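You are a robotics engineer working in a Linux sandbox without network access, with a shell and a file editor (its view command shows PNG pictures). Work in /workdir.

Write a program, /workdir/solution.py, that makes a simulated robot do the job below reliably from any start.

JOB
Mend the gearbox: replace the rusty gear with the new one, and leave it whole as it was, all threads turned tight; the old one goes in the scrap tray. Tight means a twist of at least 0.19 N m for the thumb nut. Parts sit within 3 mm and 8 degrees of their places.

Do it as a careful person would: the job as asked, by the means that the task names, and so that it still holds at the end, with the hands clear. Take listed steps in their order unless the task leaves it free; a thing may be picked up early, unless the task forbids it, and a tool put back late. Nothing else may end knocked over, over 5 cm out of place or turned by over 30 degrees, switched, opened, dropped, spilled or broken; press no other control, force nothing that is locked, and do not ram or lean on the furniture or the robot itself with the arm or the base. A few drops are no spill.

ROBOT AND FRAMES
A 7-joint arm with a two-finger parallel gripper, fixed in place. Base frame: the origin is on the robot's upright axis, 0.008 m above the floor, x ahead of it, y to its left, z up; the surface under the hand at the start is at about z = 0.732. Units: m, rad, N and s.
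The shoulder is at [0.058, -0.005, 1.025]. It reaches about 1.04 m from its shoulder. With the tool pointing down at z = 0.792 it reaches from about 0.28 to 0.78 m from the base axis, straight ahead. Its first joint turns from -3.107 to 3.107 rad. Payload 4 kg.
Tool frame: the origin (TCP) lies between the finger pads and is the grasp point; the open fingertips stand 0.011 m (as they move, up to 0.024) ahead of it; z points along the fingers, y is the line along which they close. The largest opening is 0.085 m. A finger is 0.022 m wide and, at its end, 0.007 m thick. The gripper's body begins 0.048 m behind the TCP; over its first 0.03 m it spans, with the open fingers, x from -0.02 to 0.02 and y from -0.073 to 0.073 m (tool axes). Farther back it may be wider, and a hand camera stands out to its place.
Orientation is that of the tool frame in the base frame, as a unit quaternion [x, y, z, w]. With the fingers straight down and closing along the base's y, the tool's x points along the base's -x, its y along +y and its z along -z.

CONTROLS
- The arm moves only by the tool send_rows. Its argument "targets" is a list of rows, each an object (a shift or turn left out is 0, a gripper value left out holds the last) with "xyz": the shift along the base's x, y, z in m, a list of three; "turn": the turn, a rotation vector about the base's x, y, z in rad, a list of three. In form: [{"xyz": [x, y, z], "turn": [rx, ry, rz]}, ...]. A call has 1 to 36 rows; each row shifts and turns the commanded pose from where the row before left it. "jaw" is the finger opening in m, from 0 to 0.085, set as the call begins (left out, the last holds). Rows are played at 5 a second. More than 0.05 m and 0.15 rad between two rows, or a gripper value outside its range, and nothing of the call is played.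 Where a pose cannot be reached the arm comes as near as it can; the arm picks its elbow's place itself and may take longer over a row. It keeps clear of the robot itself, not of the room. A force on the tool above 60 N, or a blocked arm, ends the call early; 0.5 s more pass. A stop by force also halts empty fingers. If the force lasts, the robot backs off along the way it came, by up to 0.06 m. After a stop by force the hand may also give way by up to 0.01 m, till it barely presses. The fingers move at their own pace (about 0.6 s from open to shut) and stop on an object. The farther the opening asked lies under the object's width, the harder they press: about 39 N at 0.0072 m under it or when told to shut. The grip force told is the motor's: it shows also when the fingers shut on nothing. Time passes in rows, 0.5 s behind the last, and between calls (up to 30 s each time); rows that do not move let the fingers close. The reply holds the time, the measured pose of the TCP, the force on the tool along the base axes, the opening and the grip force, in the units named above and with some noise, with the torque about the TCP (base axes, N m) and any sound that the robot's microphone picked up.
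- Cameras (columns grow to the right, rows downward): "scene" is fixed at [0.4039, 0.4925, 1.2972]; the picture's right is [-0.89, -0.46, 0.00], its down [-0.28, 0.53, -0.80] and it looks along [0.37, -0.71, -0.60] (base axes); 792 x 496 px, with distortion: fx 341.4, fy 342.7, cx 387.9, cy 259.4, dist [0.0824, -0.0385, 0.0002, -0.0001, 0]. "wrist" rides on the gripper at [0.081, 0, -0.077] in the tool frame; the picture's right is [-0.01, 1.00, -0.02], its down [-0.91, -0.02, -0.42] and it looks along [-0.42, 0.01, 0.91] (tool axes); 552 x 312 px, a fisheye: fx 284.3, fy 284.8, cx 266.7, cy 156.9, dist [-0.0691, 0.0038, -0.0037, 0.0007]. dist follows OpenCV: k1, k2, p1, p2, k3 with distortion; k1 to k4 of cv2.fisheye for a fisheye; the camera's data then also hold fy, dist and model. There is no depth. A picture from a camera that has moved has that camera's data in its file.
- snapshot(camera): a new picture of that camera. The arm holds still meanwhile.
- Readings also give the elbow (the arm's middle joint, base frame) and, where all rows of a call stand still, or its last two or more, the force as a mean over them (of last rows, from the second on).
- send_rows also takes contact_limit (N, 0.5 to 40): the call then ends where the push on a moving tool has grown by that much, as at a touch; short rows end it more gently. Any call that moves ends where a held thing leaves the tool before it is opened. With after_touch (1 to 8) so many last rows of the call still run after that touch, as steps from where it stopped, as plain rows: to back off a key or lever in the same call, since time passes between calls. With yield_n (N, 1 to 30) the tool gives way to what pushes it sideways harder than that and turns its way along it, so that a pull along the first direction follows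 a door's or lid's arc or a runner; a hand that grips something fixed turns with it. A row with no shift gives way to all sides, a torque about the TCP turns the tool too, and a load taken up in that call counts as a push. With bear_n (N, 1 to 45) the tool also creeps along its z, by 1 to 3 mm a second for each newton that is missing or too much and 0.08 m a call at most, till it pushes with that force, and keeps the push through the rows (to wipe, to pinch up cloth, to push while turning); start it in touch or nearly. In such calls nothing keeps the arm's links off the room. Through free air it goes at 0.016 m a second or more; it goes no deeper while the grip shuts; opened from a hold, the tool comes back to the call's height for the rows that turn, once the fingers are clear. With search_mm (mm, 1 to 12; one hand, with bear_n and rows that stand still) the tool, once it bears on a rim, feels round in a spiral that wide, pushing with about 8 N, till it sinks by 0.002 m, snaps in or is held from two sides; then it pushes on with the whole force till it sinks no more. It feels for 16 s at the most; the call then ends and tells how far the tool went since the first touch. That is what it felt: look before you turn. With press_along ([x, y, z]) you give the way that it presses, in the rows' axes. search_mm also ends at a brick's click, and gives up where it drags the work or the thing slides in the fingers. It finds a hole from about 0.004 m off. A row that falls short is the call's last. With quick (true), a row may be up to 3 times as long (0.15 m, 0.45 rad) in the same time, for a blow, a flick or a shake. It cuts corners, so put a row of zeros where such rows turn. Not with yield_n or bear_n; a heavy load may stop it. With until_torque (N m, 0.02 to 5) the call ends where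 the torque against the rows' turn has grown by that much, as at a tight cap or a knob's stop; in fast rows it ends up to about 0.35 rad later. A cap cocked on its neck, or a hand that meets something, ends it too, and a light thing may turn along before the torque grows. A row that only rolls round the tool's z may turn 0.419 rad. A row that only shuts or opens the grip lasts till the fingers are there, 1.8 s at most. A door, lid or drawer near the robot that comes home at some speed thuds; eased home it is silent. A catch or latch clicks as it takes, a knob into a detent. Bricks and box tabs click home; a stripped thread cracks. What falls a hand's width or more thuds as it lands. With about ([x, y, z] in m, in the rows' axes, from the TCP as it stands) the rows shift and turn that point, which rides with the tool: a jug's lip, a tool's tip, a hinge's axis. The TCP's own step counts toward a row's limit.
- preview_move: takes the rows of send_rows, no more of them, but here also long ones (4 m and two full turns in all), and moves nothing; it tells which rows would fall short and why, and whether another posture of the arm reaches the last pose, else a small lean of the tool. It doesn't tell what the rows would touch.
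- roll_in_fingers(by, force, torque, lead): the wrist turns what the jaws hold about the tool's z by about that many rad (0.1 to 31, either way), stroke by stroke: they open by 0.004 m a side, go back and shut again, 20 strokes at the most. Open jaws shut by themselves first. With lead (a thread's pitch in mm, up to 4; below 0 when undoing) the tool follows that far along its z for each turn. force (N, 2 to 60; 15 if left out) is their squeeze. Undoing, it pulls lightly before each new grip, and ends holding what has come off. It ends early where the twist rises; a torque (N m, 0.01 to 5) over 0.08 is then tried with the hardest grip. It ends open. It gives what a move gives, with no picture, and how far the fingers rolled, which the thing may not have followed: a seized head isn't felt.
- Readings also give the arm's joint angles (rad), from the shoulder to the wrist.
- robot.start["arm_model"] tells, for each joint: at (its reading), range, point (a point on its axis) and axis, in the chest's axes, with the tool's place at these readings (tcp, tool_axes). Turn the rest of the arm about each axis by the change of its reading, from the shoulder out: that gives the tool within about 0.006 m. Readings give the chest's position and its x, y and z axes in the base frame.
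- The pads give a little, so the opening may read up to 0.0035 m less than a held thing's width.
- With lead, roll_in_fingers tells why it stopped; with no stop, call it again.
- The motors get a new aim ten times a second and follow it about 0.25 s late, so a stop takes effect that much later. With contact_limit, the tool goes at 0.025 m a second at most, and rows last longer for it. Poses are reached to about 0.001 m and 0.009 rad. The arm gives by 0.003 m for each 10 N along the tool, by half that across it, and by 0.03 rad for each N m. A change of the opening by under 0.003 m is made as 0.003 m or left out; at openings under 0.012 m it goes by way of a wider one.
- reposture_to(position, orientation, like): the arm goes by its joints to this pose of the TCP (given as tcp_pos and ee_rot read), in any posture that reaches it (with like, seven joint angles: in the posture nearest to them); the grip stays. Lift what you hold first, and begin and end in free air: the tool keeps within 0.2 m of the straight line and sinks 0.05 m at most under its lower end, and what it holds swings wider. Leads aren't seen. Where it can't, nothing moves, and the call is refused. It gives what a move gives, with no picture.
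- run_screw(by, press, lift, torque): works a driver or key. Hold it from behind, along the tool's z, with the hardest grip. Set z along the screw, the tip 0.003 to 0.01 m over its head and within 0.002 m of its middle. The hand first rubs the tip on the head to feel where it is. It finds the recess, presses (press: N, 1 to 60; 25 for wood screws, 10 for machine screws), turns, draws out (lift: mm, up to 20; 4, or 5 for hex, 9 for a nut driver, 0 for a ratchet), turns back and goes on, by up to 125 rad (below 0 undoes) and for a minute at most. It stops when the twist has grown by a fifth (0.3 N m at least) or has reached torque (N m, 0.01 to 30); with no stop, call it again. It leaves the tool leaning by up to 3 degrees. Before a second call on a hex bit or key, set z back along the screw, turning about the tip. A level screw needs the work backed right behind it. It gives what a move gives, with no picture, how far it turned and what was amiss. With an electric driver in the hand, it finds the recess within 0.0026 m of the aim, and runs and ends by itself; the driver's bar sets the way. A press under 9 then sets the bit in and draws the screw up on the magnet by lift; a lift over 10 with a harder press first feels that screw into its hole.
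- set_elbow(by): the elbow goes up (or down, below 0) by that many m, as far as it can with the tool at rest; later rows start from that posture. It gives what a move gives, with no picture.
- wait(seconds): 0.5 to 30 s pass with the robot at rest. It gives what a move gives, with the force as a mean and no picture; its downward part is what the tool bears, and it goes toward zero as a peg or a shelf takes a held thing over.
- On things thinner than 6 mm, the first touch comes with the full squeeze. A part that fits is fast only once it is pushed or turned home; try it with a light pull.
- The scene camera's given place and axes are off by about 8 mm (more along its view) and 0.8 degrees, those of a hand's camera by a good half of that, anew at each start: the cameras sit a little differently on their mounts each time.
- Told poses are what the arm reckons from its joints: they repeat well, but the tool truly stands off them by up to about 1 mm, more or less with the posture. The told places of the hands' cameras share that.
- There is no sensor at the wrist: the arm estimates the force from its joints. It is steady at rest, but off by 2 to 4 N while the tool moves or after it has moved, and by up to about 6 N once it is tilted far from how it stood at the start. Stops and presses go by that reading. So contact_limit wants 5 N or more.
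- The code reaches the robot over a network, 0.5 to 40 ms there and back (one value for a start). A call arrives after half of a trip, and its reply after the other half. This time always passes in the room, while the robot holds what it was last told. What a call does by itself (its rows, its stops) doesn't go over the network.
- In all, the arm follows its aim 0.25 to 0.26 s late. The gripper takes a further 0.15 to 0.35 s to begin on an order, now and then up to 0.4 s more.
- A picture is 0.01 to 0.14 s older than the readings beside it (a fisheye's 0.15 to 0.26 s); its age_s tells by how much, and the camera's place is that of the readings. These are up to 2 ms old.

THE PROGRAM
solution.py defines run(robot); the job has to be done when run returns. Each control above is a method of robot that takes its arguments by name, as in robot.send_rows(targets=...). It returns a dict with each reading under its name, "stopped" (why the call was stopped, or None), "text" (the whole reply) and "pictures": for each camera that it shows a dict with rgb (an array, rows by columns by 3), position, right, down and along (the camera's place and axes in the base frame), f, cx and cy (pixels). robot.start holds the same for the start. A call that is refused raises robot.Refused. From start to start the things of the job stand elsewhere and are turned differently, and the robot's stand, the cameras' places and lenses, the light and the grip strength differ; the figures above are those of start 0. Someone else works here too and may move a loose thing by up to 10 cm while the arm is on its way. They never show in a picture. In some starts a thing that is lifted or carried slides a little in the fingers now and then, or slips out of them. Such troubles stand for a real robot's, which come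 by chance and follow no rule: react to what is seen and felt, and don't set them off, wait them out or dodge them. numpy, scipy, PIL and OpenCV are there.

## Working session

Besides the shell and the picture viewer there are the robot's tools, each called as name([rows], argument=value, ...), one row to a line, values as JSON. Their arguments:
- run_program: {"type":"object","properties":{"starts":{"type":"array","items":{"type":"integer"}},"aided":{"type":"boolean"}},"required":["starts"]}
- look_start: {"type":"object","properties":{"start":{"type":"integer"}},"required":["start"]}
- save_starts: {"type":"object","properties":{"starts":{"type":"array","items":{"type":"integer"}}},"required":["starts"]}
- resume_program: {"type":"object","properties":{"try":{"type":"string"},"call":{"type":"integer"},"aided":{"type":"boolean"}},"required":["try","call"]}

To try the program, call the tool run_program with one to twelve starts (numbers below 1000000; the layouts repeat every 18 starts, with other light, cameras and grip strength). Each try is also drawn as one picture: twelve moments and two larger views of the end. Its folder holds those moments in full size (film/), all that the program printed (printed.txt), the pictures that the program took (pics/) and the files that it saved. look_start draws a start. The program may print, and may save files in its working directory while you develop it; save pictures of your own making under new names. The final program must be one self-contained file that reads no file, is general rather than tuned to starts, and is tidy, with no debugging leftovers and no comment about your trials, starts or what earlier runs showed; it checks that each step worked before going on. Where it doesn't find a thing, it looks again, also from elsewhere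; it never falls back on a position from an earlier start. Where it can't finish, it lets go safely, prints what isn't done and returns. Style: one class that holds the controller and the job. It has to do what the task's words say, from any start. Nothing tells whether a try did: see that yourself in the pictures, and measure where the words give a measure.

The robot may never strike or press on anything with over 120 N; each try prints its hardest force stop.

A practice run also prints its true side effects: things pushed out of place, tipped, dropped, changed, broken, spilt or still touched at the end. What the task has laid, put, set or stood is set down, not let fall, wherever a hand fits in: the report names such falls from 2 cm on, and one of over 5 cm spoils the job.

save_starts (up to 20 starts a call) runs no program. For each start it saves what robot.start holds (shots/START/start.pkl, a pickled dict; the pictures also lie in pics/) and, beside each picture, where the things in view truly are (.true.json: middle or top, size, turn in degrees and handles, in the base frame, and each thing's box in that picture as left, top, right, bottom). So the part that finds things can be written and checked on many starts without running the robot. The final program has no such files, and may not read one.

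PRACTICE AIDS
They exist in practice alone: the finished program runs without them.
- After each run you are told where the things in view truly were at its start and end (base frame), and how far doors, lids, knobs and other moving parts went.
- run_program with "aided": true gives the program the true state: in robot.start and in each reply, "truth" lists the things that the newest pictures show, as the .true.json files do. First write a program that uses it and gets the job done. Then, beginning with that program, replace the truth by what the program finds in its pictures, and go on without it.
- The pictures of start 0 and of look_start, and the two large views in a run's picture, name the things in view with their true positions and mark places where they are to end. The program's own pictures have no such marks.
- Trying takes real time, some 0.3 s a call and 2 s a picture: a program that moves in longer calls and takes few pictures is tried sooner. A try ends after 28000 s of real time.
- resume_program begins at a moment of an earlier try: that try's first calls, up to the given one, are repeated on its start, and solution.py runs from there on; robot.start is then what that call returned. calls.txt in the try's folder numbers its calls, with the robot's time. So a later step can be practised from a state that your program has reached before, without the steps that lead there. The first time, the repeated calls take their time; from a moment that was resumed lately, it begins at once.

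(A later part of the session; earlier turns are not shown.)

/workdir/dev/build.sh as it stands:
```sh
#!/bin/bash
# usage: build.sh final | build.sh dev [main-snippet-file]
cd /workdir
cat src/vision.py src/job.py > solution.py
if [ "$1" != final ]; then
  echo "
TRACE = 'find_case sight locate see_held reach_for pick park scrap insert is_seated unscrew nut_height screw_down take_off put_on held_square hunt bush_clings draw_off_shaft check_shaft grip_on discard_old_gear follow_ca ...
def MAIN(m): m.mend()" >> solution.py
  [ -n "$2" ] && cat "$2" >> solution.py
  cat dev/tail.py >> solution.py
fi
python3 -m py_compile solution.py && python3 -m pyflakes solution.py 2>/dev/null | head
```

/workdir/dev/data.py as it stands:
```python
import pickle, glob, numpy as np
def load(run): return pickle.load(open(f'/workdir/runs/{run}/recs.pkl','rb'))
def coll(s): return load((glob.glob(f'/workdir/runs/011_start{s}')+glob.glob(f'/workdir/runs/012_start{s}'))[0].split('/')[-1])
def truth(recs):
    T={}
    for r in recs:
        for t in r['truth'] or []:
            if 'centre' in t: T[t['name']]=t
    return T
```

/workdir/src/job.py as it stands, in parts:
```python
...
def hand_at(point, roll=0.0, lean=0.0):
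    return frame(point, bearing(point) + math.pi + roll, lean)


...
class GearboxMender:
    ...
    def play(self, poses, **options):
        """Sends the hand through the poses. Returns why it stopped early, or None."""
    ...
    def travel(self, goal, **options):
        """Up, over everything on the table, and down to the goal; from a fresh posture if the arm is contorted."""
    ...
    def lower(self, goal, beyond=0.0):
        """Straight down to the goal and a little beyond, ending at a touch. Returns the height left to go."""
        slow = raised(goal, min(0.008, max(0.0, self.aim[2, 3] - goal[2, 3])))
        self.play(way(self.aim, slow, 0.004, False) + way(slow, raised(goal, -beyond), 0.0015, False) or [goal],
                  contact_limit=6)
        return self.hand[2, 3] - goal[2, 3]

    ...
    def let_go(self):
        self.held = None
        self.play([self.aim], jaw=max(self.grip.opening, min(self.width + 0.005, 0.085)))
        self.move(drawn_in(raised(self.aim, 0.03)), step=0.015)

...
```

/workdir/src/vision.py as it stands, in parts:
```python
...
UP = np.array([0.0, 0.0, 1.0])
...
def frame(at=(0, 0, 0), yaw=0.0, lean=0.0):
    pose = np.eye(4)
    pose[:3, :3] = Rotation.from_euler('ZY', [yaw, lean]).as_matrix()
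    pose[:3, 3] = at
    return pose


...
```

View /workdir/runs/038_start70/film.png

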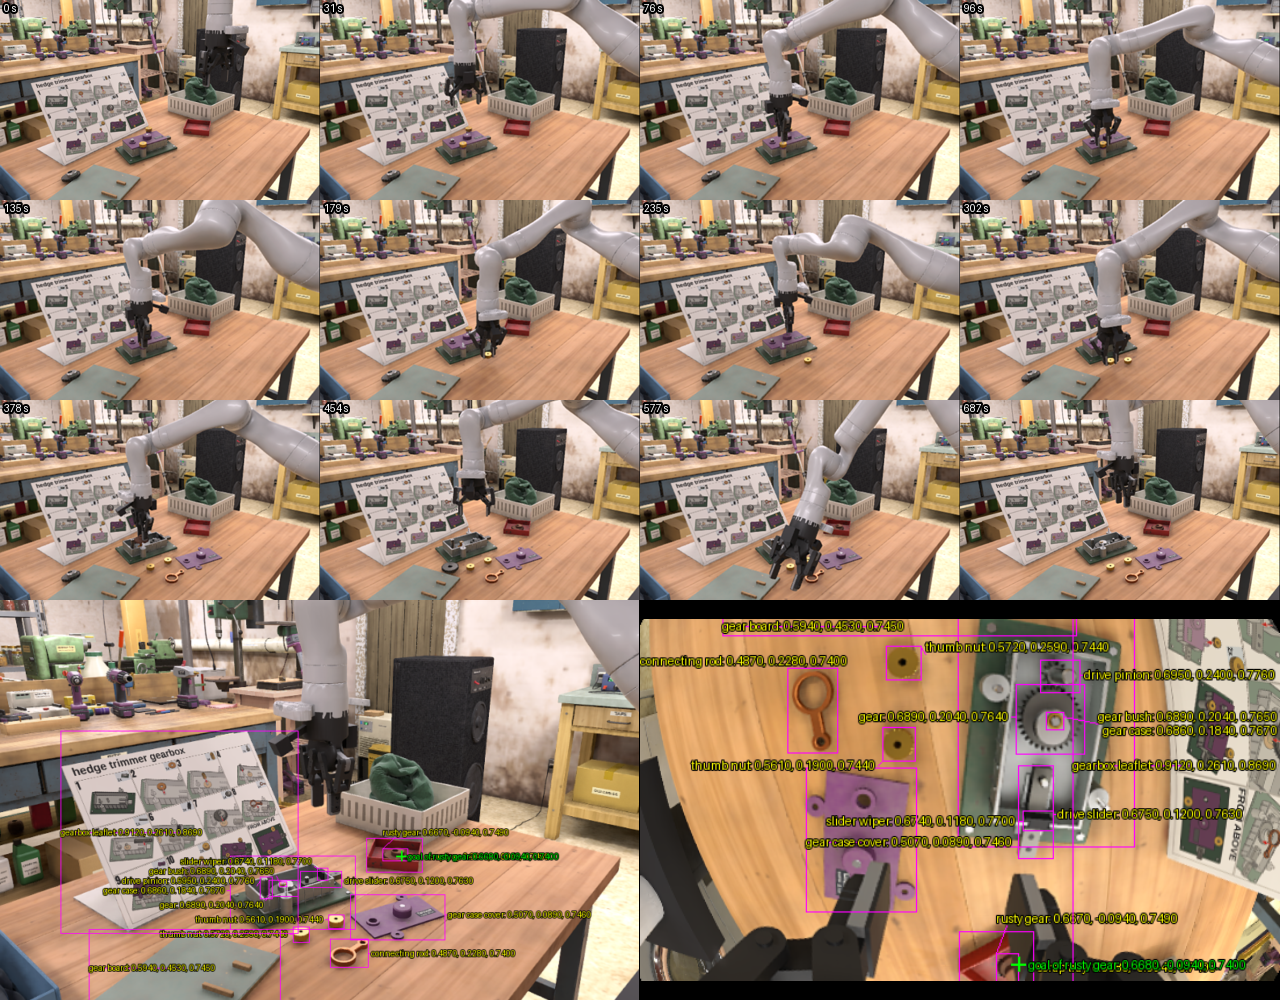

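resume_program(try="036_start76", call=160, aided=true)

```text
start 76: the program ran to its end; ended at 691 s after 89 calls; force stops 0; side effects: none; picture: runs/039_start76/film.png
truly, at the start (base frame, m): gear case middle [0.471, 0.311, 0.772], turned -70.0 degrees; gear middle [0.52, 0.527, 0.759], turned 170.0 degrees; drive pinion middle [0.452, 0.365, 0.781], turned -70.0 degrees; gear case cover middle [0.469, 0.316, 0.793], turned -70.0 degrees; thumb nut middle [0.41, 0.332, 0.795], turned -70.0 degrees; thumb nut middle [0.532, 0.291, 0.795], turned -70.0 degrees; scrap tray top [0.636, 0.024, 0.745], turned -90.0 degrees
truly, at the end (base frame, m): gear case middle [0.471, 0.311, 0.772], turned -70.0 degrees; gear bush middle [0.464, 0.33, 0.77], turned -69.0 degrees; gear middle [0.464, 0.33, 0.769], turned -70.0 degrees; drive pinion middle [0.451, 0.365, 0.781], turned -65.0 degrees; drive slider middle [0.493, 0.25, 0.768], turned -70.0 degrees; connecting rod middle [0.316, 0.398, 0.745], turned -50.0 degrees; slider wiper middle [0.494, 0.248, 0.776], turned -70.0 degrees; gear case cover middle [0.36, 0.141, 0.751], turned -83.0 degrees; thumb nut middle [0.361, 0.251, 0.749], turned 141.0 degrees; thumb nut middle [0.327, 0.316, 0.749], turned 162.0 degrees; rusty gear middle [0.636, 0.024, 0.754], turned -109.0 degrees; scrap tray top [0.636, 0.024, 0.745], turned -90.0 degrees; gear board middle [0.523, 0.583, 0.75], turned -93.0 degrees; gearbox leaflet middle [0.822, 0.396, 0.874], turned -90.0 degrees; scrap tray middle [0.636, 0.024, 0.754], turned -90.0 degrees
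truly, parts that move: brown shipping carton back wall turns from 90 (shut) to 0 (open) degrees: 178 at the start, 178 to 178 on the way, 178 at the end
done
sim 690.8 real 350 calls 249
```

```bash
cd /workdir; grep 'HUNT\|PLAN\|<pick\|<put_on\|<park\|<insert\|<is_seated' runs/039_*/log.txt | cut -c1-220; cp src/vision.py dev/vision_039.py; cp src/job.py dev/job_039.py; dev/build.sh final; awk 'length>120' solution.py; cat dev/tail.py; cat dev/sum.sh
```

```text
[167 448]    HUNT new gear 0.36 [781.8, 446.8, 760.4] tilt 133 [([0.527, 0.49, 0.759], 180)]
[173 468]    HUNT new gear 0.29 [501.6, 278.7, 788.1] tilt 43 [([0.527, 0.49, 0.759], 180)]
[179 489]    HUNT new gear 0.9 [528.3, 492.0, 763.0] tilt 180 [([0.527, 0.49, 0.759], 180)]
[185 511]    HUNT new gear 0.84 [528.2, 491.3, 762.3] tilt 180 [([0.527, 0.49, 0.759], 180)]
[185 511]    PLAN new gear 66 roll 1.57 tilt 0.66 pinch [0.0, 0.0, -18.0]
[191 530]    <pick True
[197 544]    <put_on False
[210 576]    HUNT new gear 0.93 [294.3, 502.9, 745.1] tilt 0 [([0.292, 0.503, 0.75], 0)]
[210 576]    PLAN new gear 38 roll 2.03 tilt 0.0 pinch [-0.0, -0.0, -20.0]
[213 591]    <pick False
[213 591]    <put_on False
[224 620]    HUNT new gear 0.94 [343.7, 546.9, 746.4] tilt 0 [([0.342, 0.547, 0.75], 0)]
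[230 642]    HUNT new gear 0.91 [343.6, 547.1, 746.7] tilt 0 [([0.342, 0.547, 0.75], 0)]
[230 642]    PLAN new gear 38 roll 2.07 tilt 0.0 pinch [0.0, 0.0, -20.0]
[236 665]    <pick True
[244 684]    <insert True
[247 687]    <is_seated True
[247 687]    <put_on True


# ======================= development harness =======================
import pickle, time, traceback, functools
LOG = []; RECS = []; G = Record(calls=0, t=0, truth={}, m=None, depth=0)
def dbg(*a):
    LOG.append(f'[{G.calls} {G.t:.0f}] ' + ' '.join(str(x) for x in a))
def r1(a, n=1): return np.round(a, n).tolist()
def six(o): return r1(np.r_[o[:3] * 1e3, np.degrees(o[3:])])
class Proxy:
    def __init__(self, robot): self._r = robot; self.start = robot.start; self.Refused = robot.Refused
    def __getattr__(self, name):
        f = getattr(self._r, name)
        def call(**kw):
            r = f(**kw); G.calls += 1; G.t = r.get('t', G.t)
            if r.get('truth'):
                G.truth = [t for t in r['truth'] if 'centre' in t and 'foot_top_z' in t]
            if name == 'snapshot':
                m = G.m
                RECS.append(dict(tag=G.stack[-1] if G.stack else '', call=G.calls, pic=r['pictures']['wrist'], truth=r.get('truth'), held=m.held, in_hand=m.in_hand, fitted=set(m.fitted), at=dict(m.at), case=m.case, mount=m.mount,
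                                 **{k: m.reading.get(k) for k in ('t', 'tcp_pos', 'ee_rot', 'grip_width', 'joint angles')}))
                dbg('  snap', len(RECS) - 1)
            else:
                o = {k: v for k, v in kw.items() if k not in ('targets', 'position', 'orientation', 'like')}
                extra = [l for l in r['text'].split('\n') if not l.startswith(('t:', 'tcp', 'ee_', 'contact_f', 'wrist_t', 'grip_w', 'grasp', 'joint', 'elbow', 'chest', 'mean f'))]
                dbg('  ', name[:4], len(kw.get('targets', ())), o, 'p', r1(np.array(r['tcp_pos']) * 1e3), 'aimerr', r1((np.array(r['tcp_pos']) - G.m.aim[:3, 3]) * 1e3), 'f', r['contact_force'], 'tz', r['wrist_torque'][2], 'w', r['grip_width'], 'j3,7', r['joint angles'][2], r['joint angles'][6], ' '.join(extra)[:330].replace("the force on the tool changed by as much as was asked; the commanded pose now lies on the row's line, as far along as the tool got", 'TOUCH'))
            return r
        return call
G.stack = []
_fit = fit
NAMES = {id(v): k for k, v in dict(OPEN=OPEN_CASE, SHUT=SHUT_CASE, COVER=COVER, NUT=NUT, ROD=ROD, GEAR=GEAR, TRAY=TRAY, RUSTY=RUSTY_GEAR, WASHER=WASHER, BUSH=BUSH).items()}
def fit(part, views, mount, anchor, *a, **k):
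    f = _fit(part, views, mount, anchor, *a, **k)
    if G.stack[-1:] not in (['find_case'], ['hunt']): dbg('     fit', NAMES.get(id(part)), len(views), 'q', round(f.quality, 2), 'd', six(offset(anchor, f.pose)), 'at', r1(f.pose[:3, 3] * 1e3))
    return f
def TRUE(name):
    key = {'old gear': 'rusty', 'new gear': 'new'}.get(name, name.split()[-1])
    return [(t['centre'], t['tilt']) for t in G.truth if key in t['name'] or key == 'new' and t['name'] == 'gear']
def traced(name):
    f = getattr(GearboxMender, name)
    @functools.wraps(f)
    def g(self, *a, **k):
        dbg(' ' * len(G.stack) + '>' + name, [x for x in a if isinstance(x, str)], self.held or ''); G.stack.append(name)
        try: out = f(self, *a, **k)
        except Exception as e:
            dbg('!' + name, repr(e)); raise
        finally: G.stack.pop()
        if name == 'see_held': dbg('   in hand', six(offset(frame(-THINGS[self.held].pinches[0].tcp), self.in_hand)))
        if name == 'find_case' and out: dbg('   case', r1(self.case[:3, 3] * 1e3), round(math.degrees(yaw_of(self.case)), 1), 'mount', six(offset(np.eye(4), self.mount)), [(t['centre'], t['foot_top_z'], t['yaw']) for t in G.truth if t['name'] == 'gear case'])
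        if name == 'hunt': dbg('   HUNT', a[0], round(out.quality, 2), r1(placed(out.pose, THINGS[a[0]].hull.mean(0)) * 1e3), 'tilt', round(math.degrees(tilt_of(out.pose))), TRUE(a[0]))
        if name == 'bush_clings': dbg('   ', TRUE('bush'))
        if name == 'grip_on' and out[0] is not None and a[0] not in self.fitted: dbg('   PLAN', a[0], round(out[0].opening * 1e3), 'roll', round(roll_of(out[1]), 2), 'tilt', round(tilt_of(out[1]), 2), 'pinch', r1(placed(np.linalg.inv(out[1]) @ self.at[a[0]], out[0].at) * 1e3))
        if name == 'nut_height': dbg('   height', round(out[0] * 1e3, 2))
        if isinstance(out, (bool, np.bool_)): dbg('   <' + name, out)
        if name in ('park', 'scrap', 'is_seated', 'screw_down'): flush()
        return out
    setattr(GearboxMender, name, g)
for _n in TRACE:
    if hasattr(GearboxMender, _n): traced(_n)
def flush():
    open('log.txt', 'w').write('\n'.join(LOG) + '\n')
def run(robot):
    t0 = time.time()
    G.m = GearboxMender(Proxy(robot))
    try: MAIN(G.m)
    except Exception: print(traceback.format_exc()[-900:]); dbg(traceback.format_exc())
    flush(); pickle.dump(RECS, open('recs.pkl', 'wb')); print('sim', G.t, 'real', round(time.time() - t0), 'calls', G.calls)
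#!/bin/bash
for d in /workdir/runs/$1_*; do L=$d/log.txt; echo "${d##*start}: cling $(grep -c '>bush_clings' $L) bushok $(grep -A12 ">is_seated \['bush'\] old" $L | grep "<is_seated" | awk '{print substr($4,1,1)}' | tr -d '\n') retry $(grep -c '>follow_case' $L) hunt $(grep -c HUNT $L) notsq $(grep -c '<held_square False' $L) search $(grep -c search_mm $L) mesh $(grep -c "'bear_n': 4" $L) liftF $(grep -c '<lift False' $L) seatF $(grep -c '<is_seated False' $L) tight $(grep ' roll ' $L | grep -o 'torque asked for\|about [0-9.]* N m' | sed 's/torque asked for/T/; s/about //; s/ N m//' | tr '\n' ' ')"; done
```

run_program(starts=[100,101,102,103,104,105,106,107,108,109,110,111])

```text
start 100: the program ran to its end; ended at 832 s after 303 calls; force stops 0; side effects: none; picture: runs/040_start100/film.png
truly, at the start (base frame, m): gear case middle [0.554, 0.098, 0.77], turned -91.0 degrees; gear middle [0.593, 0.32, 0.757], turned 92.0 degrees; drive pinion middle [0.555, 0.155, 0.779], turned -91.0 degrees; drive slider middle [0.553, 0.033, 0.766], turned -91.0 degrees; gear case cover middle [0.554, 0.103, 0.791], turned -91.0 degrees; thumb nut middle [0.505, 0.139, 0.793], turned -91.0 degrees; thumb nut middle [0.603, 0.057, 0.793], turned -91.0 degrees; scrap tray top [0.684, -0.105, 0.743], turned -39.0 degrees; gear board middle [0.589, 0.411, 0.748], turned -84.0 degrees
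truly, at the end (base frame, m): gear case middle [0.554, 0.098, 0.77], turned -91.0 degrees; drive pinion middle [0.554, 0.155, 0.779], turned -84.0 degrees; drive slider middle [0.553, 0.033, 0.766], turned -91.0 degrees; slider wiper middle [0.553, 0.031, 0.774], turned -91.0 degrees; gear case cover middle [0.553, 0.103, 0.791], turned -90.0 degrees; thumb nut middle [0.504, 0.138, 0.793], turned 101.0 degrees; thumb nut middle [0.603, 0.057, 0.793], turned 94.0 degrees; rusty gear middle [0.685, -0.105, 0.752], turned -115.0 degrees; scrap tray top [0.684, -0.105, 0.743], turned -39.0 degrees; scrap tray middle [0.684, -0.105, 0.752], turned -39.0 degrees; gearbox leaflet middle [0.873, 0.19, 0.872], turned -83.0 degrees; gear board middle [0.589, 0.411, 0.748], turned -84.0 degrees
truly, parts that move: brown shipping carton back bottom flap turns from 90 (shut) to 0 (open) degrees: 0 at the start, 0 to 0 on the way, 0 at the end; brown shipping carton front bottom flap turns from 90 (shut) to 0 (open) degrees: 0 at the start, 0 to 0 on the way, 0 at the end; brown shipping carton left bottom flap turns from 90 (shut) to 0 (open) degrees: 0 at the start, 0 to 0 on the way, 0 at the end
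The gearbox is mended.

start 101: the program ran to its end; ended at 918 s after 330 calls; force stops 0; side effects: none; picture: runs/040_start101/film.png
truly, at the start (base frame, m): gear case middle [0.679, 0.107, 0.769], turned -104.0 degrees; gear middle [0.739, 0.332, 0.757], turned 54.0 degrees; drive pinion middle [0.693, 0.162, 0.778], turned -104.0 degrees; drive slider middle [0.664, 0.044, 0.766], turned -104.0 degrees; slider wiper middle [0.663, 0.042, 0.773], turned -104.0 degrees; gear case cover middle [0.68, 0.112, 0.79], turned -104.0 degrees; thumb nut middle [0.64, 0.158, 0.792], turned -104.0 degrees; thumb nut middle [0.718, 0.056, 0.792], turned -104.0 degrees; scrap tray top [0.68, -0.14, 0.743], turned -86.0 degrees; scrap tray middle [0.68, -0.14, 0.751], turned -86.0 degrees; green work t-shirt middle [0.777, -0.348, 0.798], its own corners (two of the hem, then the upper outer ends) [[0.817, -0.266, 0.745], [0.797, -0.305, 0.745], [0.737, -0.271, 0.762], [0.754, -0.266, 0.745]], the middle of its top edge [0.768, -0.366, 0.84], 10% lying open; small laundry basket middle [0.773, -0.355, 0.784], turned -94.0 degrees
truly, at the end (base frame, m): gear case middle [0.679, 0.107, 0.769], turned -104.0 degrees; drive pinion middle [0.693, 0.162, 0.778], turned -104.0 degrees; drive slider middle [0.664, 0.044, 0.766], turned -104.0 degrees; slider wiper middle [0.663, 0.042, 0.773], turned -104.0 degrees; gear case cover middle [0.681, 0.112, 0.79], turned -104.0 degrees; thumb nut middle [0.64, 0.158, 0.792], turned 90.0 degrees; thumb nut middle [0.718, 0.056, 0.792], turned 86.0 degrees; rusty gear middle [0.68, -0.141, 0.752], turned -125.0 degrees; scrap tray top [0.68, -0.14, 0.743], turned -86.0 degrees; scrap tray middle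 [0.68, -0.14, 0.751], turned -86.0 degrees; gearbox leaflet middle [0.932, 0.109, 0.871], turned -97.0 degrees; gear board middle [0.726, 0.426, 0.747], turned -96.0 degrees
The gearbox is mended.

start 102: the program ran to its end; ended at 896 s after 315 calls; force stops 0; side effects: none; picture: runs/040_start102/film.png
truly, at the start (base frame, m): gear case middle [0.669, 0.258, 0.763], turned -144.0 degrees; gear middle [0.703, 0.494, 0.75], turned -126.0 degrees; drive pinion middle [0.715, 0.292, 0.772], turned -144.0 degrees; drive slider middle [0.616, 0.22, 0.759], turned -144.0 degrees; slider wiper middle [0.614, 0.219, 0.766], turned -144.0 degrees; gear case cover middle [0.673, 0.261, 0.784], turned -144.0 degrees; thumb nut middle [0.672, 0.322, 0.786], turned -144.0 degrees; thumb nut middle [0.666, 0.194, 0.786], turned -144.0 degrees; scrap tray top [0.762, -0.015, 0.736], turned -41.0 degrees; scrap tray middle [0.762, -0.015, 0.745], turned -41.0 degrees
truly, at the end (base frame, m): gear case middle [0.669, 0.258, 0.763], turned -144.0 degrees; drive pinion middle [0.715, 0.292, 0.772], turned -149.0 degrees; drive slider middle [0.615, 0.219, 0.759], turned -144.0 degrees; slider wiper middle [0.614, 0.219, 0.766], turned -144.0 degrees; gear case cover middle [0.673, 0.261, 0.784], turned -144.0 degrees; thumb nut middle [0.672, 0.322, 0.786], turned 45.0 degrees; thumb nut middle [0.666, 0.194, 0.786], turned 46.0 degrees; rusty gear middle [0.762, -0.015, 0.745], turned -166.0 degrees; scrap tray top [0.761, -0.015, 0.736], turned -41.0 degrees; scrap tray middle [0.761, -0.015, 0.745], turned -41.0 degrees; gearbox leaflet middle [0.954, 0.29, 0.865], turned -78.0 degrees; gear board middle [0.655, 0.515, 0.741], turned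 -101.0 degrees
The gearbox is mended.

start 103: the program ran to its end; ended at 875 s after 312 calls; force stops 0; side effects: none; picture: runs/040_start103/film.png
truly, at the start (base frame, m): gear case middle [0.575, 0.135, 0.776], turned -132.0 degrees; gear middle [0.73, 0.437, 0.763], turned 157.0 degrees; drive pinion middle [0.613, 0.177, 0.785], turned -132.0 degrees; drive slider middle [0.532, 0.086, 0.772], turned -132.0 degrees; slider wiper middle [0.531, 0.085, 0.78], turned -132.0 degrees; gear case cover middle [0.579, 0.139, 0.797], turned -132.0 degrees; thumb nut middle [0.565, 0.198, 0.799], turned -132.0 degrees; thumb nut middle [0.586, 0.072, 0.799], turned -132.0 degrees; scrap tray top [0.707, -0.13, 0.749], turned -103.0 degrees; gear board middle [0.726, 0.42, 0.754], turned -103.0 degrees
truly, at the end (base frame, m): gear case middle [0.575, 0.135, 0.776], turned -132.0 degrees; drive pinion middle [0.613, 0.178, 0.785], turned -131.0 degrees; drive slider middle [0.533, 0.087, 0.772], turned -131.0 degrees; slider wiper middle [0.531, 0.085, 0.78], turned -132.0 degrees; gear case cover middle [0.58, 0.139, 0.797], turned -132.0 degrees; thumb nut middle [0.564, 0.198, 0.799], turned 58.0 degrees; thumb nut middle [0.586, 0.072, 0.799], turned 61.0 degrees; rusty gear middle [0.71, -0.13, 0.758], turned -166.0 degrees; scrap tray top [0.707, -0.13, 0.749], turned -103.0 degrees; scrap tray middle [0.707, -0.13, 0.758], turned -103.0 degrees; gearbox leaflet middle [0.958, 0.076, 0.878], turned -110.0 degrees; gear board middle [0.726, 0.42, 0.754], turned -103.0 degrees
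The gearbox is mended.

start 104: the program ran to its end; ended at 872 s after 330 calls; force stops 0; side effects: none; picture: runs/040_start104/film.png
truly, at the start (base frame, m): gear case middle [0.54, 0.076, 0.771], turned -155.0 degrees; gear middle [0.696, 0.326, 0.759], turned 111.0 degrees; drive pinion middle [0.592, 0.1, 0.78], turned -155.0 degrees; drive slider middle [0.481, 0.048, 0.768], turned -155.0 degrees; slider wiper middle [0.479, 0.048, 0.775], turned -155.0 degrees; gear case cover middle [0.545, 0.078, 0.792], turned -155.0 degrees; thumb nut middle [0.556, 0.138, 0.794], turned -155.0 degrees; thumb nut middle [0.525, 0.014, 0.794], turned -155.0 degrees; scrap tray top [0.689, -0.134, 0.745], turned -93.0 degrees; scrap tray middle [0.689, -0.134, 0.753], turned -93.0 degrees; green work t-shirt middle [0.797, -0.362, 0.8], its own corners (two of the hem, then the upper outer ends) [[0.822, -0.275, 0.748], [0.809, -0.317, 0.747], [0.745, -0.293, 0.764], [0.761, -0.285, 0.747]], the middle of its top edge [0.791, -0.382, 0.842], 10% lying open; small laundry basket middle [0.793, -0.37, 0.786], turned -84.0 degrees
truly, at the end (base frame, m): gear case middle [0.54, 0.076, 0.771], turned -155.0 degrees; drive pinion middle [0.592, 0.1, 0.78], turned -162.0 degrees; drive slider middle [0.481, 0.048, 0.768], turned -155.0 degrees; slider wiper middle [0.479, 0.047, 0.775], turned -155.0 degrees; gear case cover middle [0.545, 0.078, 0.792], turned -155.0 degrees; thumb nut middle [0.555, 0.138, 0.794], turned 29.0 degrees; thumb nut middle [0.525, 0.014, 0.794], turned 33.0 degrees; rusty gear middle [0.69, -0.135, 0.754], turned 175.0 degrees; scrap tray top [0.689, -0.134, 0.745], turned -93.0 degrees; scrap tray middle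 [0.689, -0.134, 0.753], turned -93.0 degrees; gearbox leaflet middle [0.879, 0.127, 0.874], turned -83.0 degrees; gear board middle [0.618, 0.388, 0.749], turned -91.0 degrees
The gearbox is mended.

start 105: the program ran to its end; ended at 968 s after 350 calls; force stops 0; side effects: none; picture: runs/040_start105/film.png
truly, at the start (base frame, m): gear case middle [0.626, 0.031, 0.766], turned -107.0 degrees; gear middle [0.812, 0.276, 0.754], turned 117.0 degrees; drive pinion middle [0.643, 0.085, 0.775], turned -107.0 degrees; drive slider middle [0.608, -0.032, 0.763], turned -107.0 degrees; slider wiper middle [0.607, -0.034, 0.77], turned -107.0 degrees; gear case cover middle [0.628, 0.035, 0.787], turned -107.0 degrees; thumb nut middle [0.59, 0.083, 0.789], turned -107.0 degrees; thumb nut middle [0.663, -0.022, 0.789], turned -107.0 degrees; scrap tray top [0.731, -0.246, 0.74], turned -95.0 degrees
truly, at the end (base frame, m): gear case middle [0.626, 0.031, 0.766], turned -107.0 degrees; drive pinion middle [0.643, 0.085, 0.775], turned -106.0 degrees; drive slider middle [0.607, -0.032, 0.763], turned -106.0 degrees; slider wiper middle [0.607, -0.033, 0.77], turned -106.0 degrees; gear case cover middle [0.627, 0.036, 0.787], turned -107.0 degrees; thumb nut middle [0.59, 0.083, 0.789], turned 85.0 degrees; thumb nut middle [0.663, -0.022, 0.789], turned 83.0 degrees; rusty gear middle [0.728, -0.244, 0.749], turned -134.0 degrees; scrap tray top [0.731, -0.246, 0.74], turned -95.0 degrees; scrap tray middle [0.731, -0.246, 0.748], turned -95.0 degrees; gear board middle [0.786, 0.289, 0.744], turned -112.0 degrees; gearbox leaflet middle [1.023, 0.087, 0.868], turned -90.0 degrees
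The gearbox is mended.

start 106: the program ran to its end; ended at 904 s after 317 calls; force stops 0; side effects: none; picture: runs/040_start106/film.png
truly, at the start (base frame, m): gear case middle [0.686, 0.184, 0.767], turned -100.0 degrees; gear middle [0.706, 0.469, 0.75], turned -147.0 degrees; drive pinion middle [0.695, 0.24, 0.776], turned -100.0 degrees; drive slider middle [0.674, 0.12, 0.763], turned -100.0 degrees; gear case cover middle [0.686, 0.189, 0.788], turned -100.0 degrees; thumb nut middle [0.643, 0.232, 0.79], turned -100.0 degrees; thumb nut middle [0.728, 0.136, 0.79], turned -100.0 degrees; scrap tray top [0.668, -0.094, 0.74], turned -57.0 degrees
truly, at the end (base frame, m): gear case middle [0.686, 0.184, 0.767], turned -100.0 degrees; drive pinion middle [0.695, 0.24, 0.776], turned -99.0 degrees; drive slider middle [0.675, 0.12, 0.763], turned -100.0 degrees; slider wiper middle [0.674, 0.118, 0.77], turned -100.0 degrees; gear case cover middle [0.687, 0.189, 0.788], turned -100.0 degrees; thumb nut middle [0.643, 0.232, 0.79], turned 91.0 degrees; thumb nut middle [0.728, 0.136, 0.79], turned 95.0 degrees; rusty gear middle [0.67, -0.093, 0.749], turned -129.0 degrees; scrap tray top [0.668, -0.094, 0.74], turned -57.0 degrees; scrap tray middle [0.668, -0.094, 0.749], turned -57.0 degrees; gearbox leaflet middle [0.912, 0.261, 0.869], turned -82.0 degrees; gear board middle [0.592, 0.451, 0.745], turned -68.0 degrees
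The gearbox is mended.

start 107: the program ran to its end; ended at 970 s after 339 calls; force stops 0; side effects: none; picture: runs/040_start107/film.png
truly, at the start (base frame, m): gear case middle [0.69, 0.043, 0.779], turned -48.0 degrees; gear middle [0.755, 0.297, 0.766], turned 152.0 degrees; drive pinion middle [0.651, 0.085, 0.788], turned -48.0 degrees; drive slider middle [0.734, -0.005, 0.775], turned -48.0 degrees; gear case cover middle [0.686, 0.047, 0.8], turned -48.0 degrees; thumb nut middle [0.626, 0.039, 0.802], turned -48.0 degrees; thumb nut middle [0.754, 0.048, 0.802], turned -48.0 degrees; scrap tray top [0.741, -0.19, 0.752], turned -115.0 degrees
truly, at the end (base frame, m): gear case middle [0.69, 0.043, 0.779], turned -47.0 degrees; drive pinion middle [0.651, 0.085, 0.788], turned -47.0 degrees; drive slider middle [0.734, -0.004, 0.775], turned -48.0 degrees; slider wiper middle [0.735, -0.006, 0.783], turned -48.0 degrees; gear case cover middle [0.687, 0.047, 0.8], turned -47.0 degrees; thumb nut middle [0.626, 0.039, 0.802], turned 145.0 degrees; thumb nut middle [0.754, 0.048, 0.802], turned 147.0 degrees; rusty gear middle [0.74, -0.188, 0.761], turned -63.0 degrees; scrap tray top [0.741, -0.19, 0.752], turned -115.0 degrees; scrap tray middle [0.741, -0.19, 0.761], turned -115.0 degrees; gearbox leaflet middle [0.996, 0.171, 0.881], turned -94.0 degrees; gear board middle [0.761, 0.379, 0.757], turned -91.0 degrees
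The gearbox is mended.

start 108: the program ran to its end; ended at 802 s after 294 calls; force stops 0; side effects: none; picture: runs/040_start108/film.png
truly, at the start (base frame, m): gear case middle [0.559, 0.04, 0.763], turned -94.0 degrees; gear middle [0.644, 0.304, 0.75], turned 126.0 degrees; drive pinion middle [0.563, 0.097, 0.772], turned -94.0 degrees; drive slider middle [0.554, -0.025, 0.76], turned -94.0 degrees; gear case cover middle [0.559, 0.045, 0.784], turned -94.0 degrees; thumb nut middle [0.512, 0.084, 0.786], turned -94.0 degrees; thumb nut middle [0.605, -0.004, 0.786], turned -94.0 degrees; scrap tray top [0.555, -0.165, 0.736], turned -88.0 degrees; gear board middle [0.56, 0.378, 0.741], turned -88.0 degrees
truly, at the end (base frame, m): gear case middle [0.559, 0.04, 0.763], turned -94.0 degrees; drive pinion middle [0.563, 0.097, 0.772], turned -94.0 degrees; drive slider middle [0.554, -0.025, 0.76], turned -95.0 degrees; slider wiper middle [0.554, -0.027, 0.767], turned -95.0 degrees; gear case cover middle [0.56, 0.045, 0.784], turned -94.0 degrees; thumb nut middle [0.512, 0.084, 0.786], turned 96.0 degrees; thumb nut middle [0.606, -0.004, 0.786], turned 113.0 degrees; rusty gear middle [0.555, -0.165, 0.745], turned -120.0 degrees; scrap tray top [0.555, -0.165, 0.736], turned -88.0 degrees; gearbox leaflet middle [0.817, 0.033, 0.865], turned -101.0 degrees; scrap tray middle [0.555, -0.165, 0.745], turned -88.0 degrees; green work t-shirt middle [0.672, -0.378, 0.792], its own corners (two of the hem, then the upper outer ends) [[0.709, -0.295, 0.739], [0.69, -0.335, 0.739], [0.63, -0.302, 0.755], [0.647, -0.297, 0.739]], the middle of its top edge [0.664, -0.397, 0.834], 10% lying open; small laundry basket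 middle [0.668, -0.385, 0.777], turned -92.0 degrees; gear board middle [0.56, 0.378, 0.741], turned -88.0 degrees
The gearbox is mended.

start 109: the program ran to its end; ended at 892 s after 303 calls; force stops 0; side effects: none; picture: runs/040_start109/film.png
truly, at the start (base frame, m): gear case middle [0.66, 0.058, 0.773], turned -150.0 degrees; gear middle [0.657, 0.329, 0.76], turned -141.0 degrees; drive pinion middle [0.71, 0.086, 0.782], turned -150.0 degrees; drive slider middle [0.604, 0.026, 0.769], turned -150.0 degrees; slider wiper middle [0.602, 0.025, 0.776], turned -150.0 degrees; gear case cover middle [0.664, 0.06, 0.794], turned -150.0 degrees; thumb nut middle [0.67, 0.121, 0.796], turned -150.0 degrees; thumb nut middle [0.65, -0.005, 0.796], turned -150.0 degrees; scrap tray top [0.705, -0.147, 0.746], turned -110.0 degrees
truly, at the end (base frame, m): gear case middle [0.66, 0.058, 0.773], turned -150.0 degrees; drive pinion middle [0.709, 0.086, 0.782], turned -150.0 degrees; drive slider middle [0.604, 0.026, 0.769], turned -150.0 degrees; slider wiper middle [0.602, 0.025, 0.776], turned -150.0 degrees; gear case cover middle [0.665, 0.06, 0.794], turned -150.0 degrees; thumb nut middle [0.67, 0.121, 0.796], turned 42.0 degrees; thumb nut middle [0.65, -0.005, 0.796], turned 43.0 degrees; rusty gear middle [0.706, -0.147, 0.755], turned -176.0 degrees; scrap tray top [0.705, -0.147, 0.746], turned -110.0 degrees; scrap tray middle [0.705, -0.147, 0.755], turned -110.0 degrees; gearbox leaflet middle [0.933, 0.154, 0.875], turned -85.0 degrees; green work t-shirt middle [0.748, -0.38, 0.802], its own corners (two of the hem, then the upper outer ends) [[0.788, -0.298, 0.749], [0.768, -0.337, 0.749], [0.708, -0.302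, 0.765], [0.725, -0.297, 0.748]], the middle of its top edge [0.739, -0.398, 0.843], 10% lying open; gear board middle [0.667, 0.367, 0.751], turned -90.0 degrees; small laundry basket middle [0.744, -0.386, 0.787], turned -94.0 degrees
The gearbox is mended.

start 110: the program ran to its end; ended at 991 s after 344 calls; force stops 0; side effects: none; picture: runs/040_start110/film.png
truly, at the start (base frame, m): gear case middle [0.694, 0.112, 0.762], turned -61.0 degrees; gear middle [0.738, 0.36, 0.75], turned 97.0 degrees; drive pinion middle [0.667, 0.162, 0.771], turned -61.0 degrees; drive slider middle [0.726, 0.055, 0.759], turned -61.0 degrees; gear case cover middle [0.692, 0.116, 0.783], turned -61.0 degrees; thumb nut middle [0.631, 0.123, 0.785], turned -61.0 degrees; thumb nut middle [0.757, 0.101, 0.785], turned -61.0 degrees; scrap tray top [0.847, -0.072, 0.736], turned -121.0 degrees
truly, at the end (base frame, m): gear case middle [0.694, 0.112, 0.762], turned -61.0 degrees; drive pinion middle [0.667, 0.162, 0.771], turned -61.0 degrees; drive slider middle [0.726, 0.055, 0.759], turned -61.0 degrees; slider wiper middle [0.727, 0.053, 0.766], turned -61.0 degrees; gear case cover middle [0.692, 0.117, 0.783], turned -61.0 degrees; thumb nut middle [0.631, 0.123, 0.785], turned 36.0 degrees; thumb nut middle [0.757, 0.101, 0.785], turned 133.0 degrees; rusty gear middle [0.834, -0.071, 0.745], turned -76.0 degrees; scrap tray top [0.847, -0.072, 0.736], turned -121.0 degrees; scrap tray middle [0.847, -0.072, 0.744], turned -121.0 degrees; gearbox leaflet middle [0.974, 0.269, 0.865], turned -75.0 degrees; gear board middle [0.703, 0.44, 0.74], turned -89.0 degrees
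The gearbox is mended.

start 111: the program ran to its end; ended at 901 s after 301 calls; force stops 0; side effects: none; picture: runs/040_start111/film.png
truly, at the start (base frame, m): gear case middle [0.706, 0.119, 0.768], turned -54.0 degrees; gear middle [0.665, 0.309, 0.756], turned 149.0 degrees; drive pinion middle [0.673, 0.165, 0.777], turned -54.0 degrees; drive slider middle [0.744, 0.066, 0.765], turned -54.0 degrees; gear case cover middle [0.703, 0.123, 0.789], turned -54.0 degrees; thumb nut middle [0.642, 0.123, 0.791], turned -54.0 degrees; thumb nut middle [0.77, 0.116, 0.791], turned -54.0 degrees; scrap tray top [0.757, -0.103, 0.742], turned -71.0 degrees
truly, at the end (base frame, m): gear case middle [0.706, 0.119, 0.768], turned -54.0 degrees; drive pinion middle [0.673, 0.166, 0.777], turned -48.0 degrees; drive slider middle [0.744, 0.066, 0.765], turned -55.0 degrees; slider wiper middle [0.746, 0.065, 0.772], turned -55.0 degrees; gear case cover middle [0.704, 0.123, 0.789], turned -54.0 degrees; thumb nut middle [0.642, 0.123, 0.791], turned 50.0 degrees; thumb nut middle [0.77, 0.116, 0.791], turned 141.0 degrees; rusty gear middle [0.748, -0.101, 0.751], turned -72.0 degrees; scrap tray top [0.757, -0.103, 0.742], turned -71.0 degrees; scrap tray middle [0.757, -0.103, 0.75], turned -71.0 degrees; gearbox leaflet middle [0.93, 0.162, 0.87], turned -88.0 degrees; gear board middle [0.655, 0.419, 0.746], turned -80.0 degrees
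The gearbox is mended.
```

```bash
cd /workdir; ls runs/040_start110 | head; grep -n 'roll_in' runs/040_start1{08,10,11}/calls.txt | cut -c1-400; cat dev/ty.py; tail -5 runs/040_start110/calls.txt | cut -c1-300; for r in 033 034; do dev/sum.sh $r; done
```

```text
calls.txt
film
film.png
pics
printed.txt
solution.py
runs/040_start108/calls.txt:232:232 652.3 s roll_in_fingers
runs/040_start108/calls.txt:289:289 796.7 s roll_in_fingers
runs/040_start110/calls.txt:282:282 816.5 s roll_in_fingers
runs/040_start110/calls.txt:339:339 984.4 s roll_in_fingers
runs/040_start111/calls.txt:244:244 720.0 s roll_in_fingers
runs/040_start111/calls.txt:296:296 894.3 s roll_in_fingers
from vt import *
import glob
for d in sorted(glob.glob('/workdir/runs/%s_*'%sys.argv[1])):
    R=load(d.split('/')[-1]); out=[]; last=None
    for r in R:
        T={t['name']:t for t in r['truth'] or [] if 'centre' in t}
        if 'gear case' not in T or r['case'] is None: continue
        c=T['gear case']['yaw']; f=lambda n:int((T[n]['yaw']-c+180)%360-180) if n in T and np.hypot(*(np.array(T[n]['centre'])-T['gear case']['centre'])[:2])<.065 else None
        now=f('drive pinion'),f('gear'),f('rusty gear')
        if now[0] is not None and (last is None or abs(now[0]-last[0])>1 or now[1] is not None and abs(now[1]-(99 if last[1] is None else last[1]))>1): out.append(f"{r['call']}{r['tag'][:5]} p{now[0]} g{now[1]} r{now[2]}".replace(' gNone','').replace(' rNone','')); last=now
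    print(d[-2:],'; '.join(out[1:]))
340 985.5 s send_rows
341 987.3 s send_rows
342 987.3 s snapshot
343 988.9 s send_rows
344 990.9 s send_rows
41: cling 5 bushok T retry 3 hunt 2 notsq 3 search 0 mesh 0 liftF 0 seatF 0 tight T T 
42: cling 6 bushok T retry 0 hunt 0 notsq 0 search 1 mesh 0 liftF 0 seatF 0 tight T T 
43: cling 3 bushok T retry 1 hunt 0 notsq 1 search 1 mesh 1 liftF 0 seatF 0 tight T T 
44: cling 3 bushok FT retry 1 hunt 0 notsq 1 search 1 mesh 0 liftF 0 seatF 1 tight T T 
45: cling 5 bushok T retry 2 hunt 4 notsq 1 search 1 mesh 1 liftF 0 seatF 0 tight T T 
46: cling 7 bushok T retry 0 hunt 0 notsq 0 search 1 mesh 1 liftF 0 seatF 0 tight T T 
47: cling 2 bushok T retry 1 hunt 0 notsq 1 search 1 mesh 0 liftF 0 seatF 0 tight T T 
48: cling 5 bushok T retry 1 hunt 0 notsq 1 search 2 mesh 0 liftF 1 seatF 0 tight T T 
49: cling 7 bushok T retry 1 hunt 0 notsq 1 search 3 mesh 0 liftF 1 seatF 0 tight T T 
50: cling 2 bushok T retry 2 hunt 1 notsq 1 search 0 mesh 1 liftF 0 seatF 0 tight T T 
51: cling 3 bushok T retry 1 hunt 0 notsq 1 search 0 mesh 1 liftF 1 seatF 0 tight T T 
52: cling 3 bushok T retry 1 hunt 0 notsq 1 search 0 mesh 0 liftF 0 seatF 0 tight T T 
53: cling 7 bushok T retry 3 hunt 2 notsq 1 search 0 mesh 0 liftF 0 seatF 0 tight T T T T 
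54: cling 3 bushok T retry 0 hunt 1 notsq 0 search 0 mesh 1 liftF 0 seatF 0 tight T T 
55: cling 3 bushok T retry 2 hunt 0 notsq 2 search 0 mesh 0 liftF 2 seatF 0 tight T T 
56: cling 3 bushok T retry 1 hunt 0 notsq 1 search 1 mesh 0 liftF 0 seatF 0 tight T T 
57: cling 9 bushok T retry 0 hunt 0 notsq 0 search 0 mesh 0 liftF 0 seatF 0 tight T T 
58: cling 2 bushok T retry 0 hunt 1 notsq 0 search 2 mesh 1 liftF 0 seatF 0 tight T T 
59: cling 5 bushok T retry 1 hunt 0 notsq 1 search 1 mesh 3 liftF 0 seatF 0 tight T T 
60: cling 5 bushok T retry 0 hunt 0 notsq 0 search 0 mesh 1 liftF 0 seatF 0 tight T T 
61: cling 4 bushok T retry 10 hunt 10 notsq 1 search 1 mesh 0 liftF 0 seatF 0 tight T 
62: cling 5 bushok T retry 3 hunt 2 notsq 2 search 1 mesh 0 liftF 0 seatF 0 tight T T 
63: cling 1 bushok T retry 1 hunt 0 notsq 1 search 1 mesh 1 liftF 1 seatF 0 tight T T 
64: cling 5 bushok T retry 0 hunt 0 notsq 0 search 2 mesh 1 liftF 2 seatF 0 tight T T 
```

View /workdir/runs/040_start110/film.png

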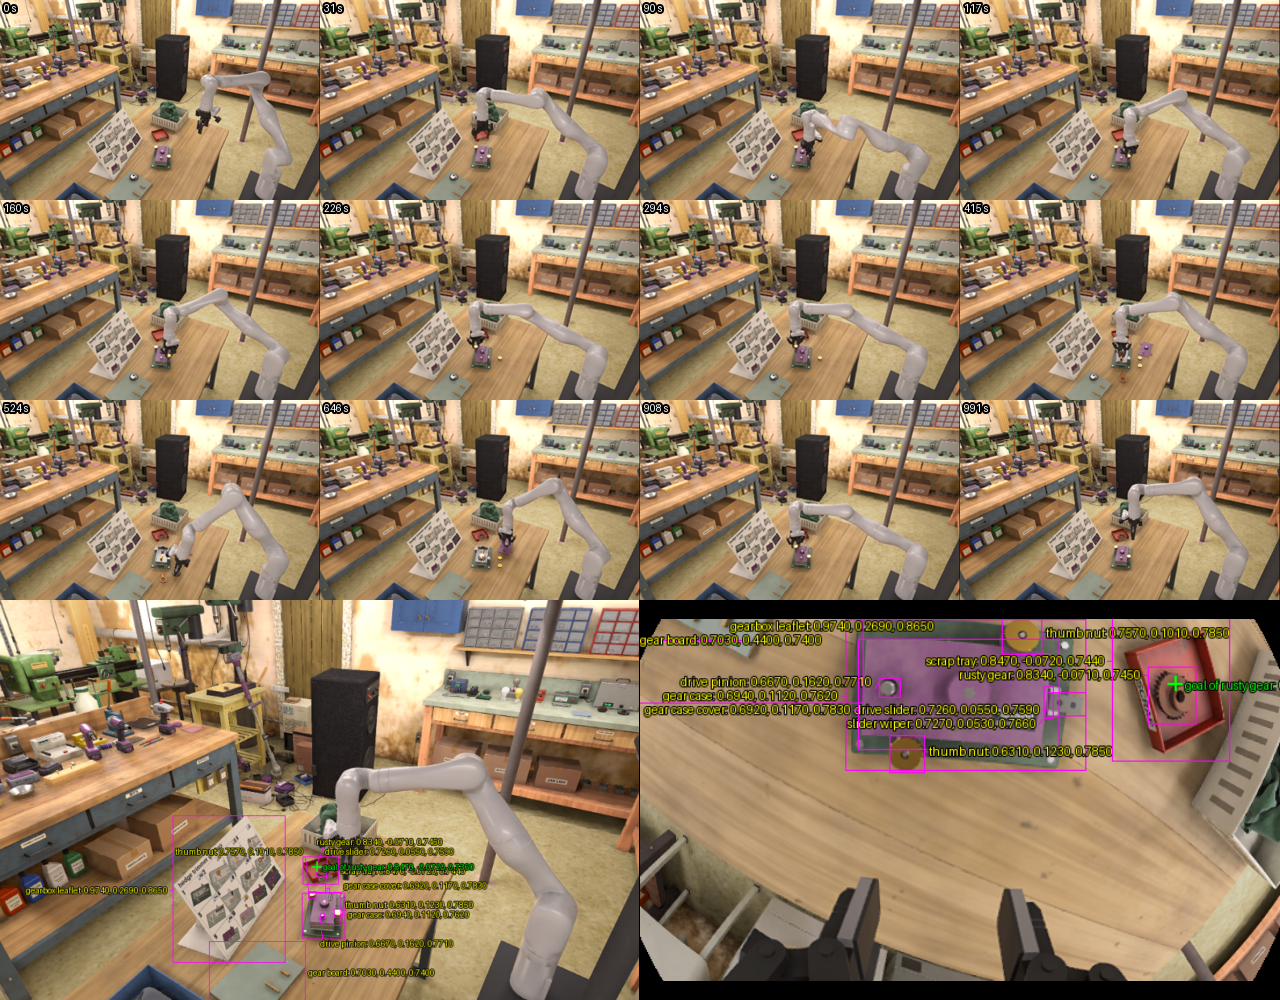

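```bash
cd /workdir/dev; cat > ny.py <<'E'
from vt import *
import glob,re
for d in sorted(sum([glob.glob('/workdir/runs/%s_*'%a) for a in sys.argv[1:]],[])):
    R=load(d.split('/')[-1]); L=[l for l in open(d+'/log.txt') if ' roll ' in l and 'lead' in l]
    out=[]
    for l in L:
        c=int(l[1:].split()[0]); r=[r for r in R if r['call']>c]
        if not r: continue
        r=r[0]; T=[t for t in r['truth'] or [] if 'centre' in t]
        case=[t for t in T if t['name']=='gear case']; n=[t for t in T if t['name']=='thumb nut']
        if not case or not n: continue
        n=min(n,key=lambda t:np.hypot(*(np.array(t['centre'])-r['tcp_pos'])[:2]))
        out.append(f"c{c} yaw {(n['yaw']-case[0]['yaw'])%360:.0f} dz {1e3*(n['centre'][2]-case[0]['centre'][2]):.0f} rolled {re.findall(r'[-0-9.]+ rad',l)}")
    print(d[-11:],'; '.join(out))
E
python3 ny.py 033 034 036; grep ' roll ' ../runs/034_start56/log.txt | grep lead | cut -c1-700
```

```text
033_start41 c314 yaw 95 dz 23 rolled []; c366 yaw 96 dz 23 rolled []
033_start42 c253 yaw 1 dz 23 rolled []; c305 yaw 99 dz 23 rolled []
033_start43 c264 yaw 97 dz 23 rolled []; c321 yaw 191 dz 23 rolled []
033_start44 c268 yaw 194 dz 23 rolled []; c320 yaw 192 dz 23 rolled []
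033_start45 c302 yaw 92 dz 23 rolled []; c354 yaw 193 dz 23 rolled []
033_start46 c251 yaw 190 dz 23 rolled []; c303 yaw 189 dz 23 rolled []
033_start47 c268 yaw 191 dz 23 rolled []; c325 yaw 89 dz 23 rolled []
033_start48 c268 yaw 192 dz 23 rolled []; c320 yaw 190 dz 23 rolled []
033_start49 c279 yaw 202 dz 23 rolled []; c331 yaw 191 dz 23 rolled []
033_start50 c272 yaw 189 dz 23 rolled []; c324 yaw 95 dz 23 rolled []
033_start51 c267 yaw 192 dz 23 rolled []; c319 yaw 193 dz 23 rolled []
033_start52 c255 yaw 208 dz 23 rolled []; c312 yaw 190 dz 23 rolled []
034_start53 c268 yaw 191 dz 23 rolled []; c348 yaw 231 dz 23 rolled []; c422 yaw 286 dz 23 rolled []; c469 yaw 184 dz 23 rolled []
034_start54 c242 yaw 92 dz 23 rolled []; c298 yaw 94 dz 23 rolled []
034_start55 c271 yaw 190 dz 23 rolled []; c347 yaw 41 dz 23 rolled []
034_start56 c272 yaw 95 dz 23 rolled []; c324 yaw 187 dz 23 rolled []
034_start57 c253 yaw 183 dz 23 rolled []; c305 yaw 194 dz 23 rolled []
034_start58 c246 yaw 181 dz 23 rolled []; c296 yaw 195 dz 23 rolled []
034_start59 c286 yaw 194 dz 23 rolled []; c338 yaw 190 dz 23 rolled []
034_start60 c244 yaw 94 dz 23 rolled []; c296 yaw 196 dz 23 rolled []
034_start61 c272 yaw 98 dz 23 rolled []
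034_start62 c318 yaw 193 dz 23 rolled []; c375 yaw 199 dz 23 rolled []
034_start63 c266 yaw 100 dz 23 rolled []; c318 yaw 194 dz 23 rolled []
034_start64 c263 yaw 191 dz 23 rolled []; c320 yaw 183 dz 23 rolled []; c321 yaw 183 dz 23 rolled []
036_start65 
036_start66 c271 yaw 185 dz 23 rolled []; c352 yaw 186 dz 23 rolled []
036_start67 c358 yaw 203 dz 23 rolled []; c429 yaw 169 dz 23 rolled []
036_start68 c345 yaw 196 dz 23 rolled []; c397 yaw 317 dz 23 rolled []
036_start69 c313 yaw 120 dz 23 rolled []; c370 yaw 188 dz 23 rolled []
036_start70 
036_start71 c418 yaw 152 dz 23 rolled []; c465 yaw 233 dz 23 rolled []
036_start72 c236 yaw 106 dz 23 rolled []; c288 yaw 195 dz 23 rolled []
036_start73 
036_start74 c436 yaw 260 dz 23 rolled []; c514 yaw 184 dz 23 rolled []
036_start75 c281 yaw 185 dz 23 rolled []; c361 yaw 182 dz 23 rolled []
036_start76 
[272 761]    roll 0 {'by': 16, 'lead': 1.0, 'torque': 0.35} p [630.6, 122.9, 803.1] aimerr [-0.8, 0.5, -2.2] f [1.4, 0.6, -0.6] tz 0.03 w 0.038 j3,7 -0.049 -0.951 fingers rolled: 8.029 strokes: 5 stopped: the twist at the wrist rose to the torque asked for
[324 928]    roll 0 {'by': 16, 'lead': 1.0, 'torque': 0.35} p [756.8, 101.3, 802.9] aimerr [-1.1, 1.0, -1.8] f [1.3, -0.3, -0.6] tz 0.16 w 0.038 j3,7 -0.08 -0.85 fingers rolled: 7.959 strokes: 5 stopped: the twist at the wrist rose to the torque asked for
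```

```bash
cd /workdir; for d in runs/033_start4[1-7] runs/034_start5[46]; do echo -n "$d strokes: "; awk '/>unscrew/{on=1;n=0} on&&/send/&&/jaw.: 0.0}/{n++} /<pick/{if(on)printf "%d ",n; on=0}' $d/log.txt; echo; done
cat > dev/m9.py <<'E'
def MAIN(m):
    r = m.robot.snapshot(camera='wrist'); 
    nuts = [t for t in r['truth'] if t['name'] == 'thumb nut' and 'centre' in t]
    def yaw(n):
        T = [t for t in m.robot.snapshot(camera='wrist')['truth'] if t['name'] == 'thumb nut' and 'centre' in t]
        return min(T, key=lambda t: np.linalg.norm(np.subtract(t['centre'], n['centre'])))['yaw']
    for n in nuts:
        p = np.array(n['centre']) + 0.0195 * UP
        m.travel(hand_at(p + 0.03 * UP), jaw=0.036); m.lower(hand_at(p)); m.play([m.aim], jaw=0.0); m.play([m.aim] * 2)
        out = [(0, m.reading['wrist_torque'][2], yaw(n))]; a = 0
        for k in range(10):
            m.play([m.aim @ frame(yaw=-0.015)] * 3); a -= 0.015
            out.append((round(math.degrees(a), 1), m.reading['wrist_torque'][2], yaw(n)))
            if abs(out[-1][1] - out[0][1]) > 0.28: break
        print('tighten', m.width, out); out = []
        for k in range(16):
            m.play([m.aim @ frame(yaw=0.025)] * 3); a += 0.025
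            out.append((round(math.degrees(a), 1), m.reading['wrist_torque'][2], yaw(n)))
        print('undo', out)
        m.let_go()
E
dev/build.sh dev dev/m9.py
```

```text
runs/033_start41 strokes: 10 10 
runs/033_start42 strokes: 11 10 
runs/033_start43 strokes: 10 9 
runs/033_start44 strokes: 9 9 
runs/033_start45 strokes: 10 9 
runs/033_start46 strokes: 9 9 
runs/033_start47 strokes: 9 10 
runs/034_start54 strokes: 10 10 
runs/034_start56 strokes: 10 9 
```

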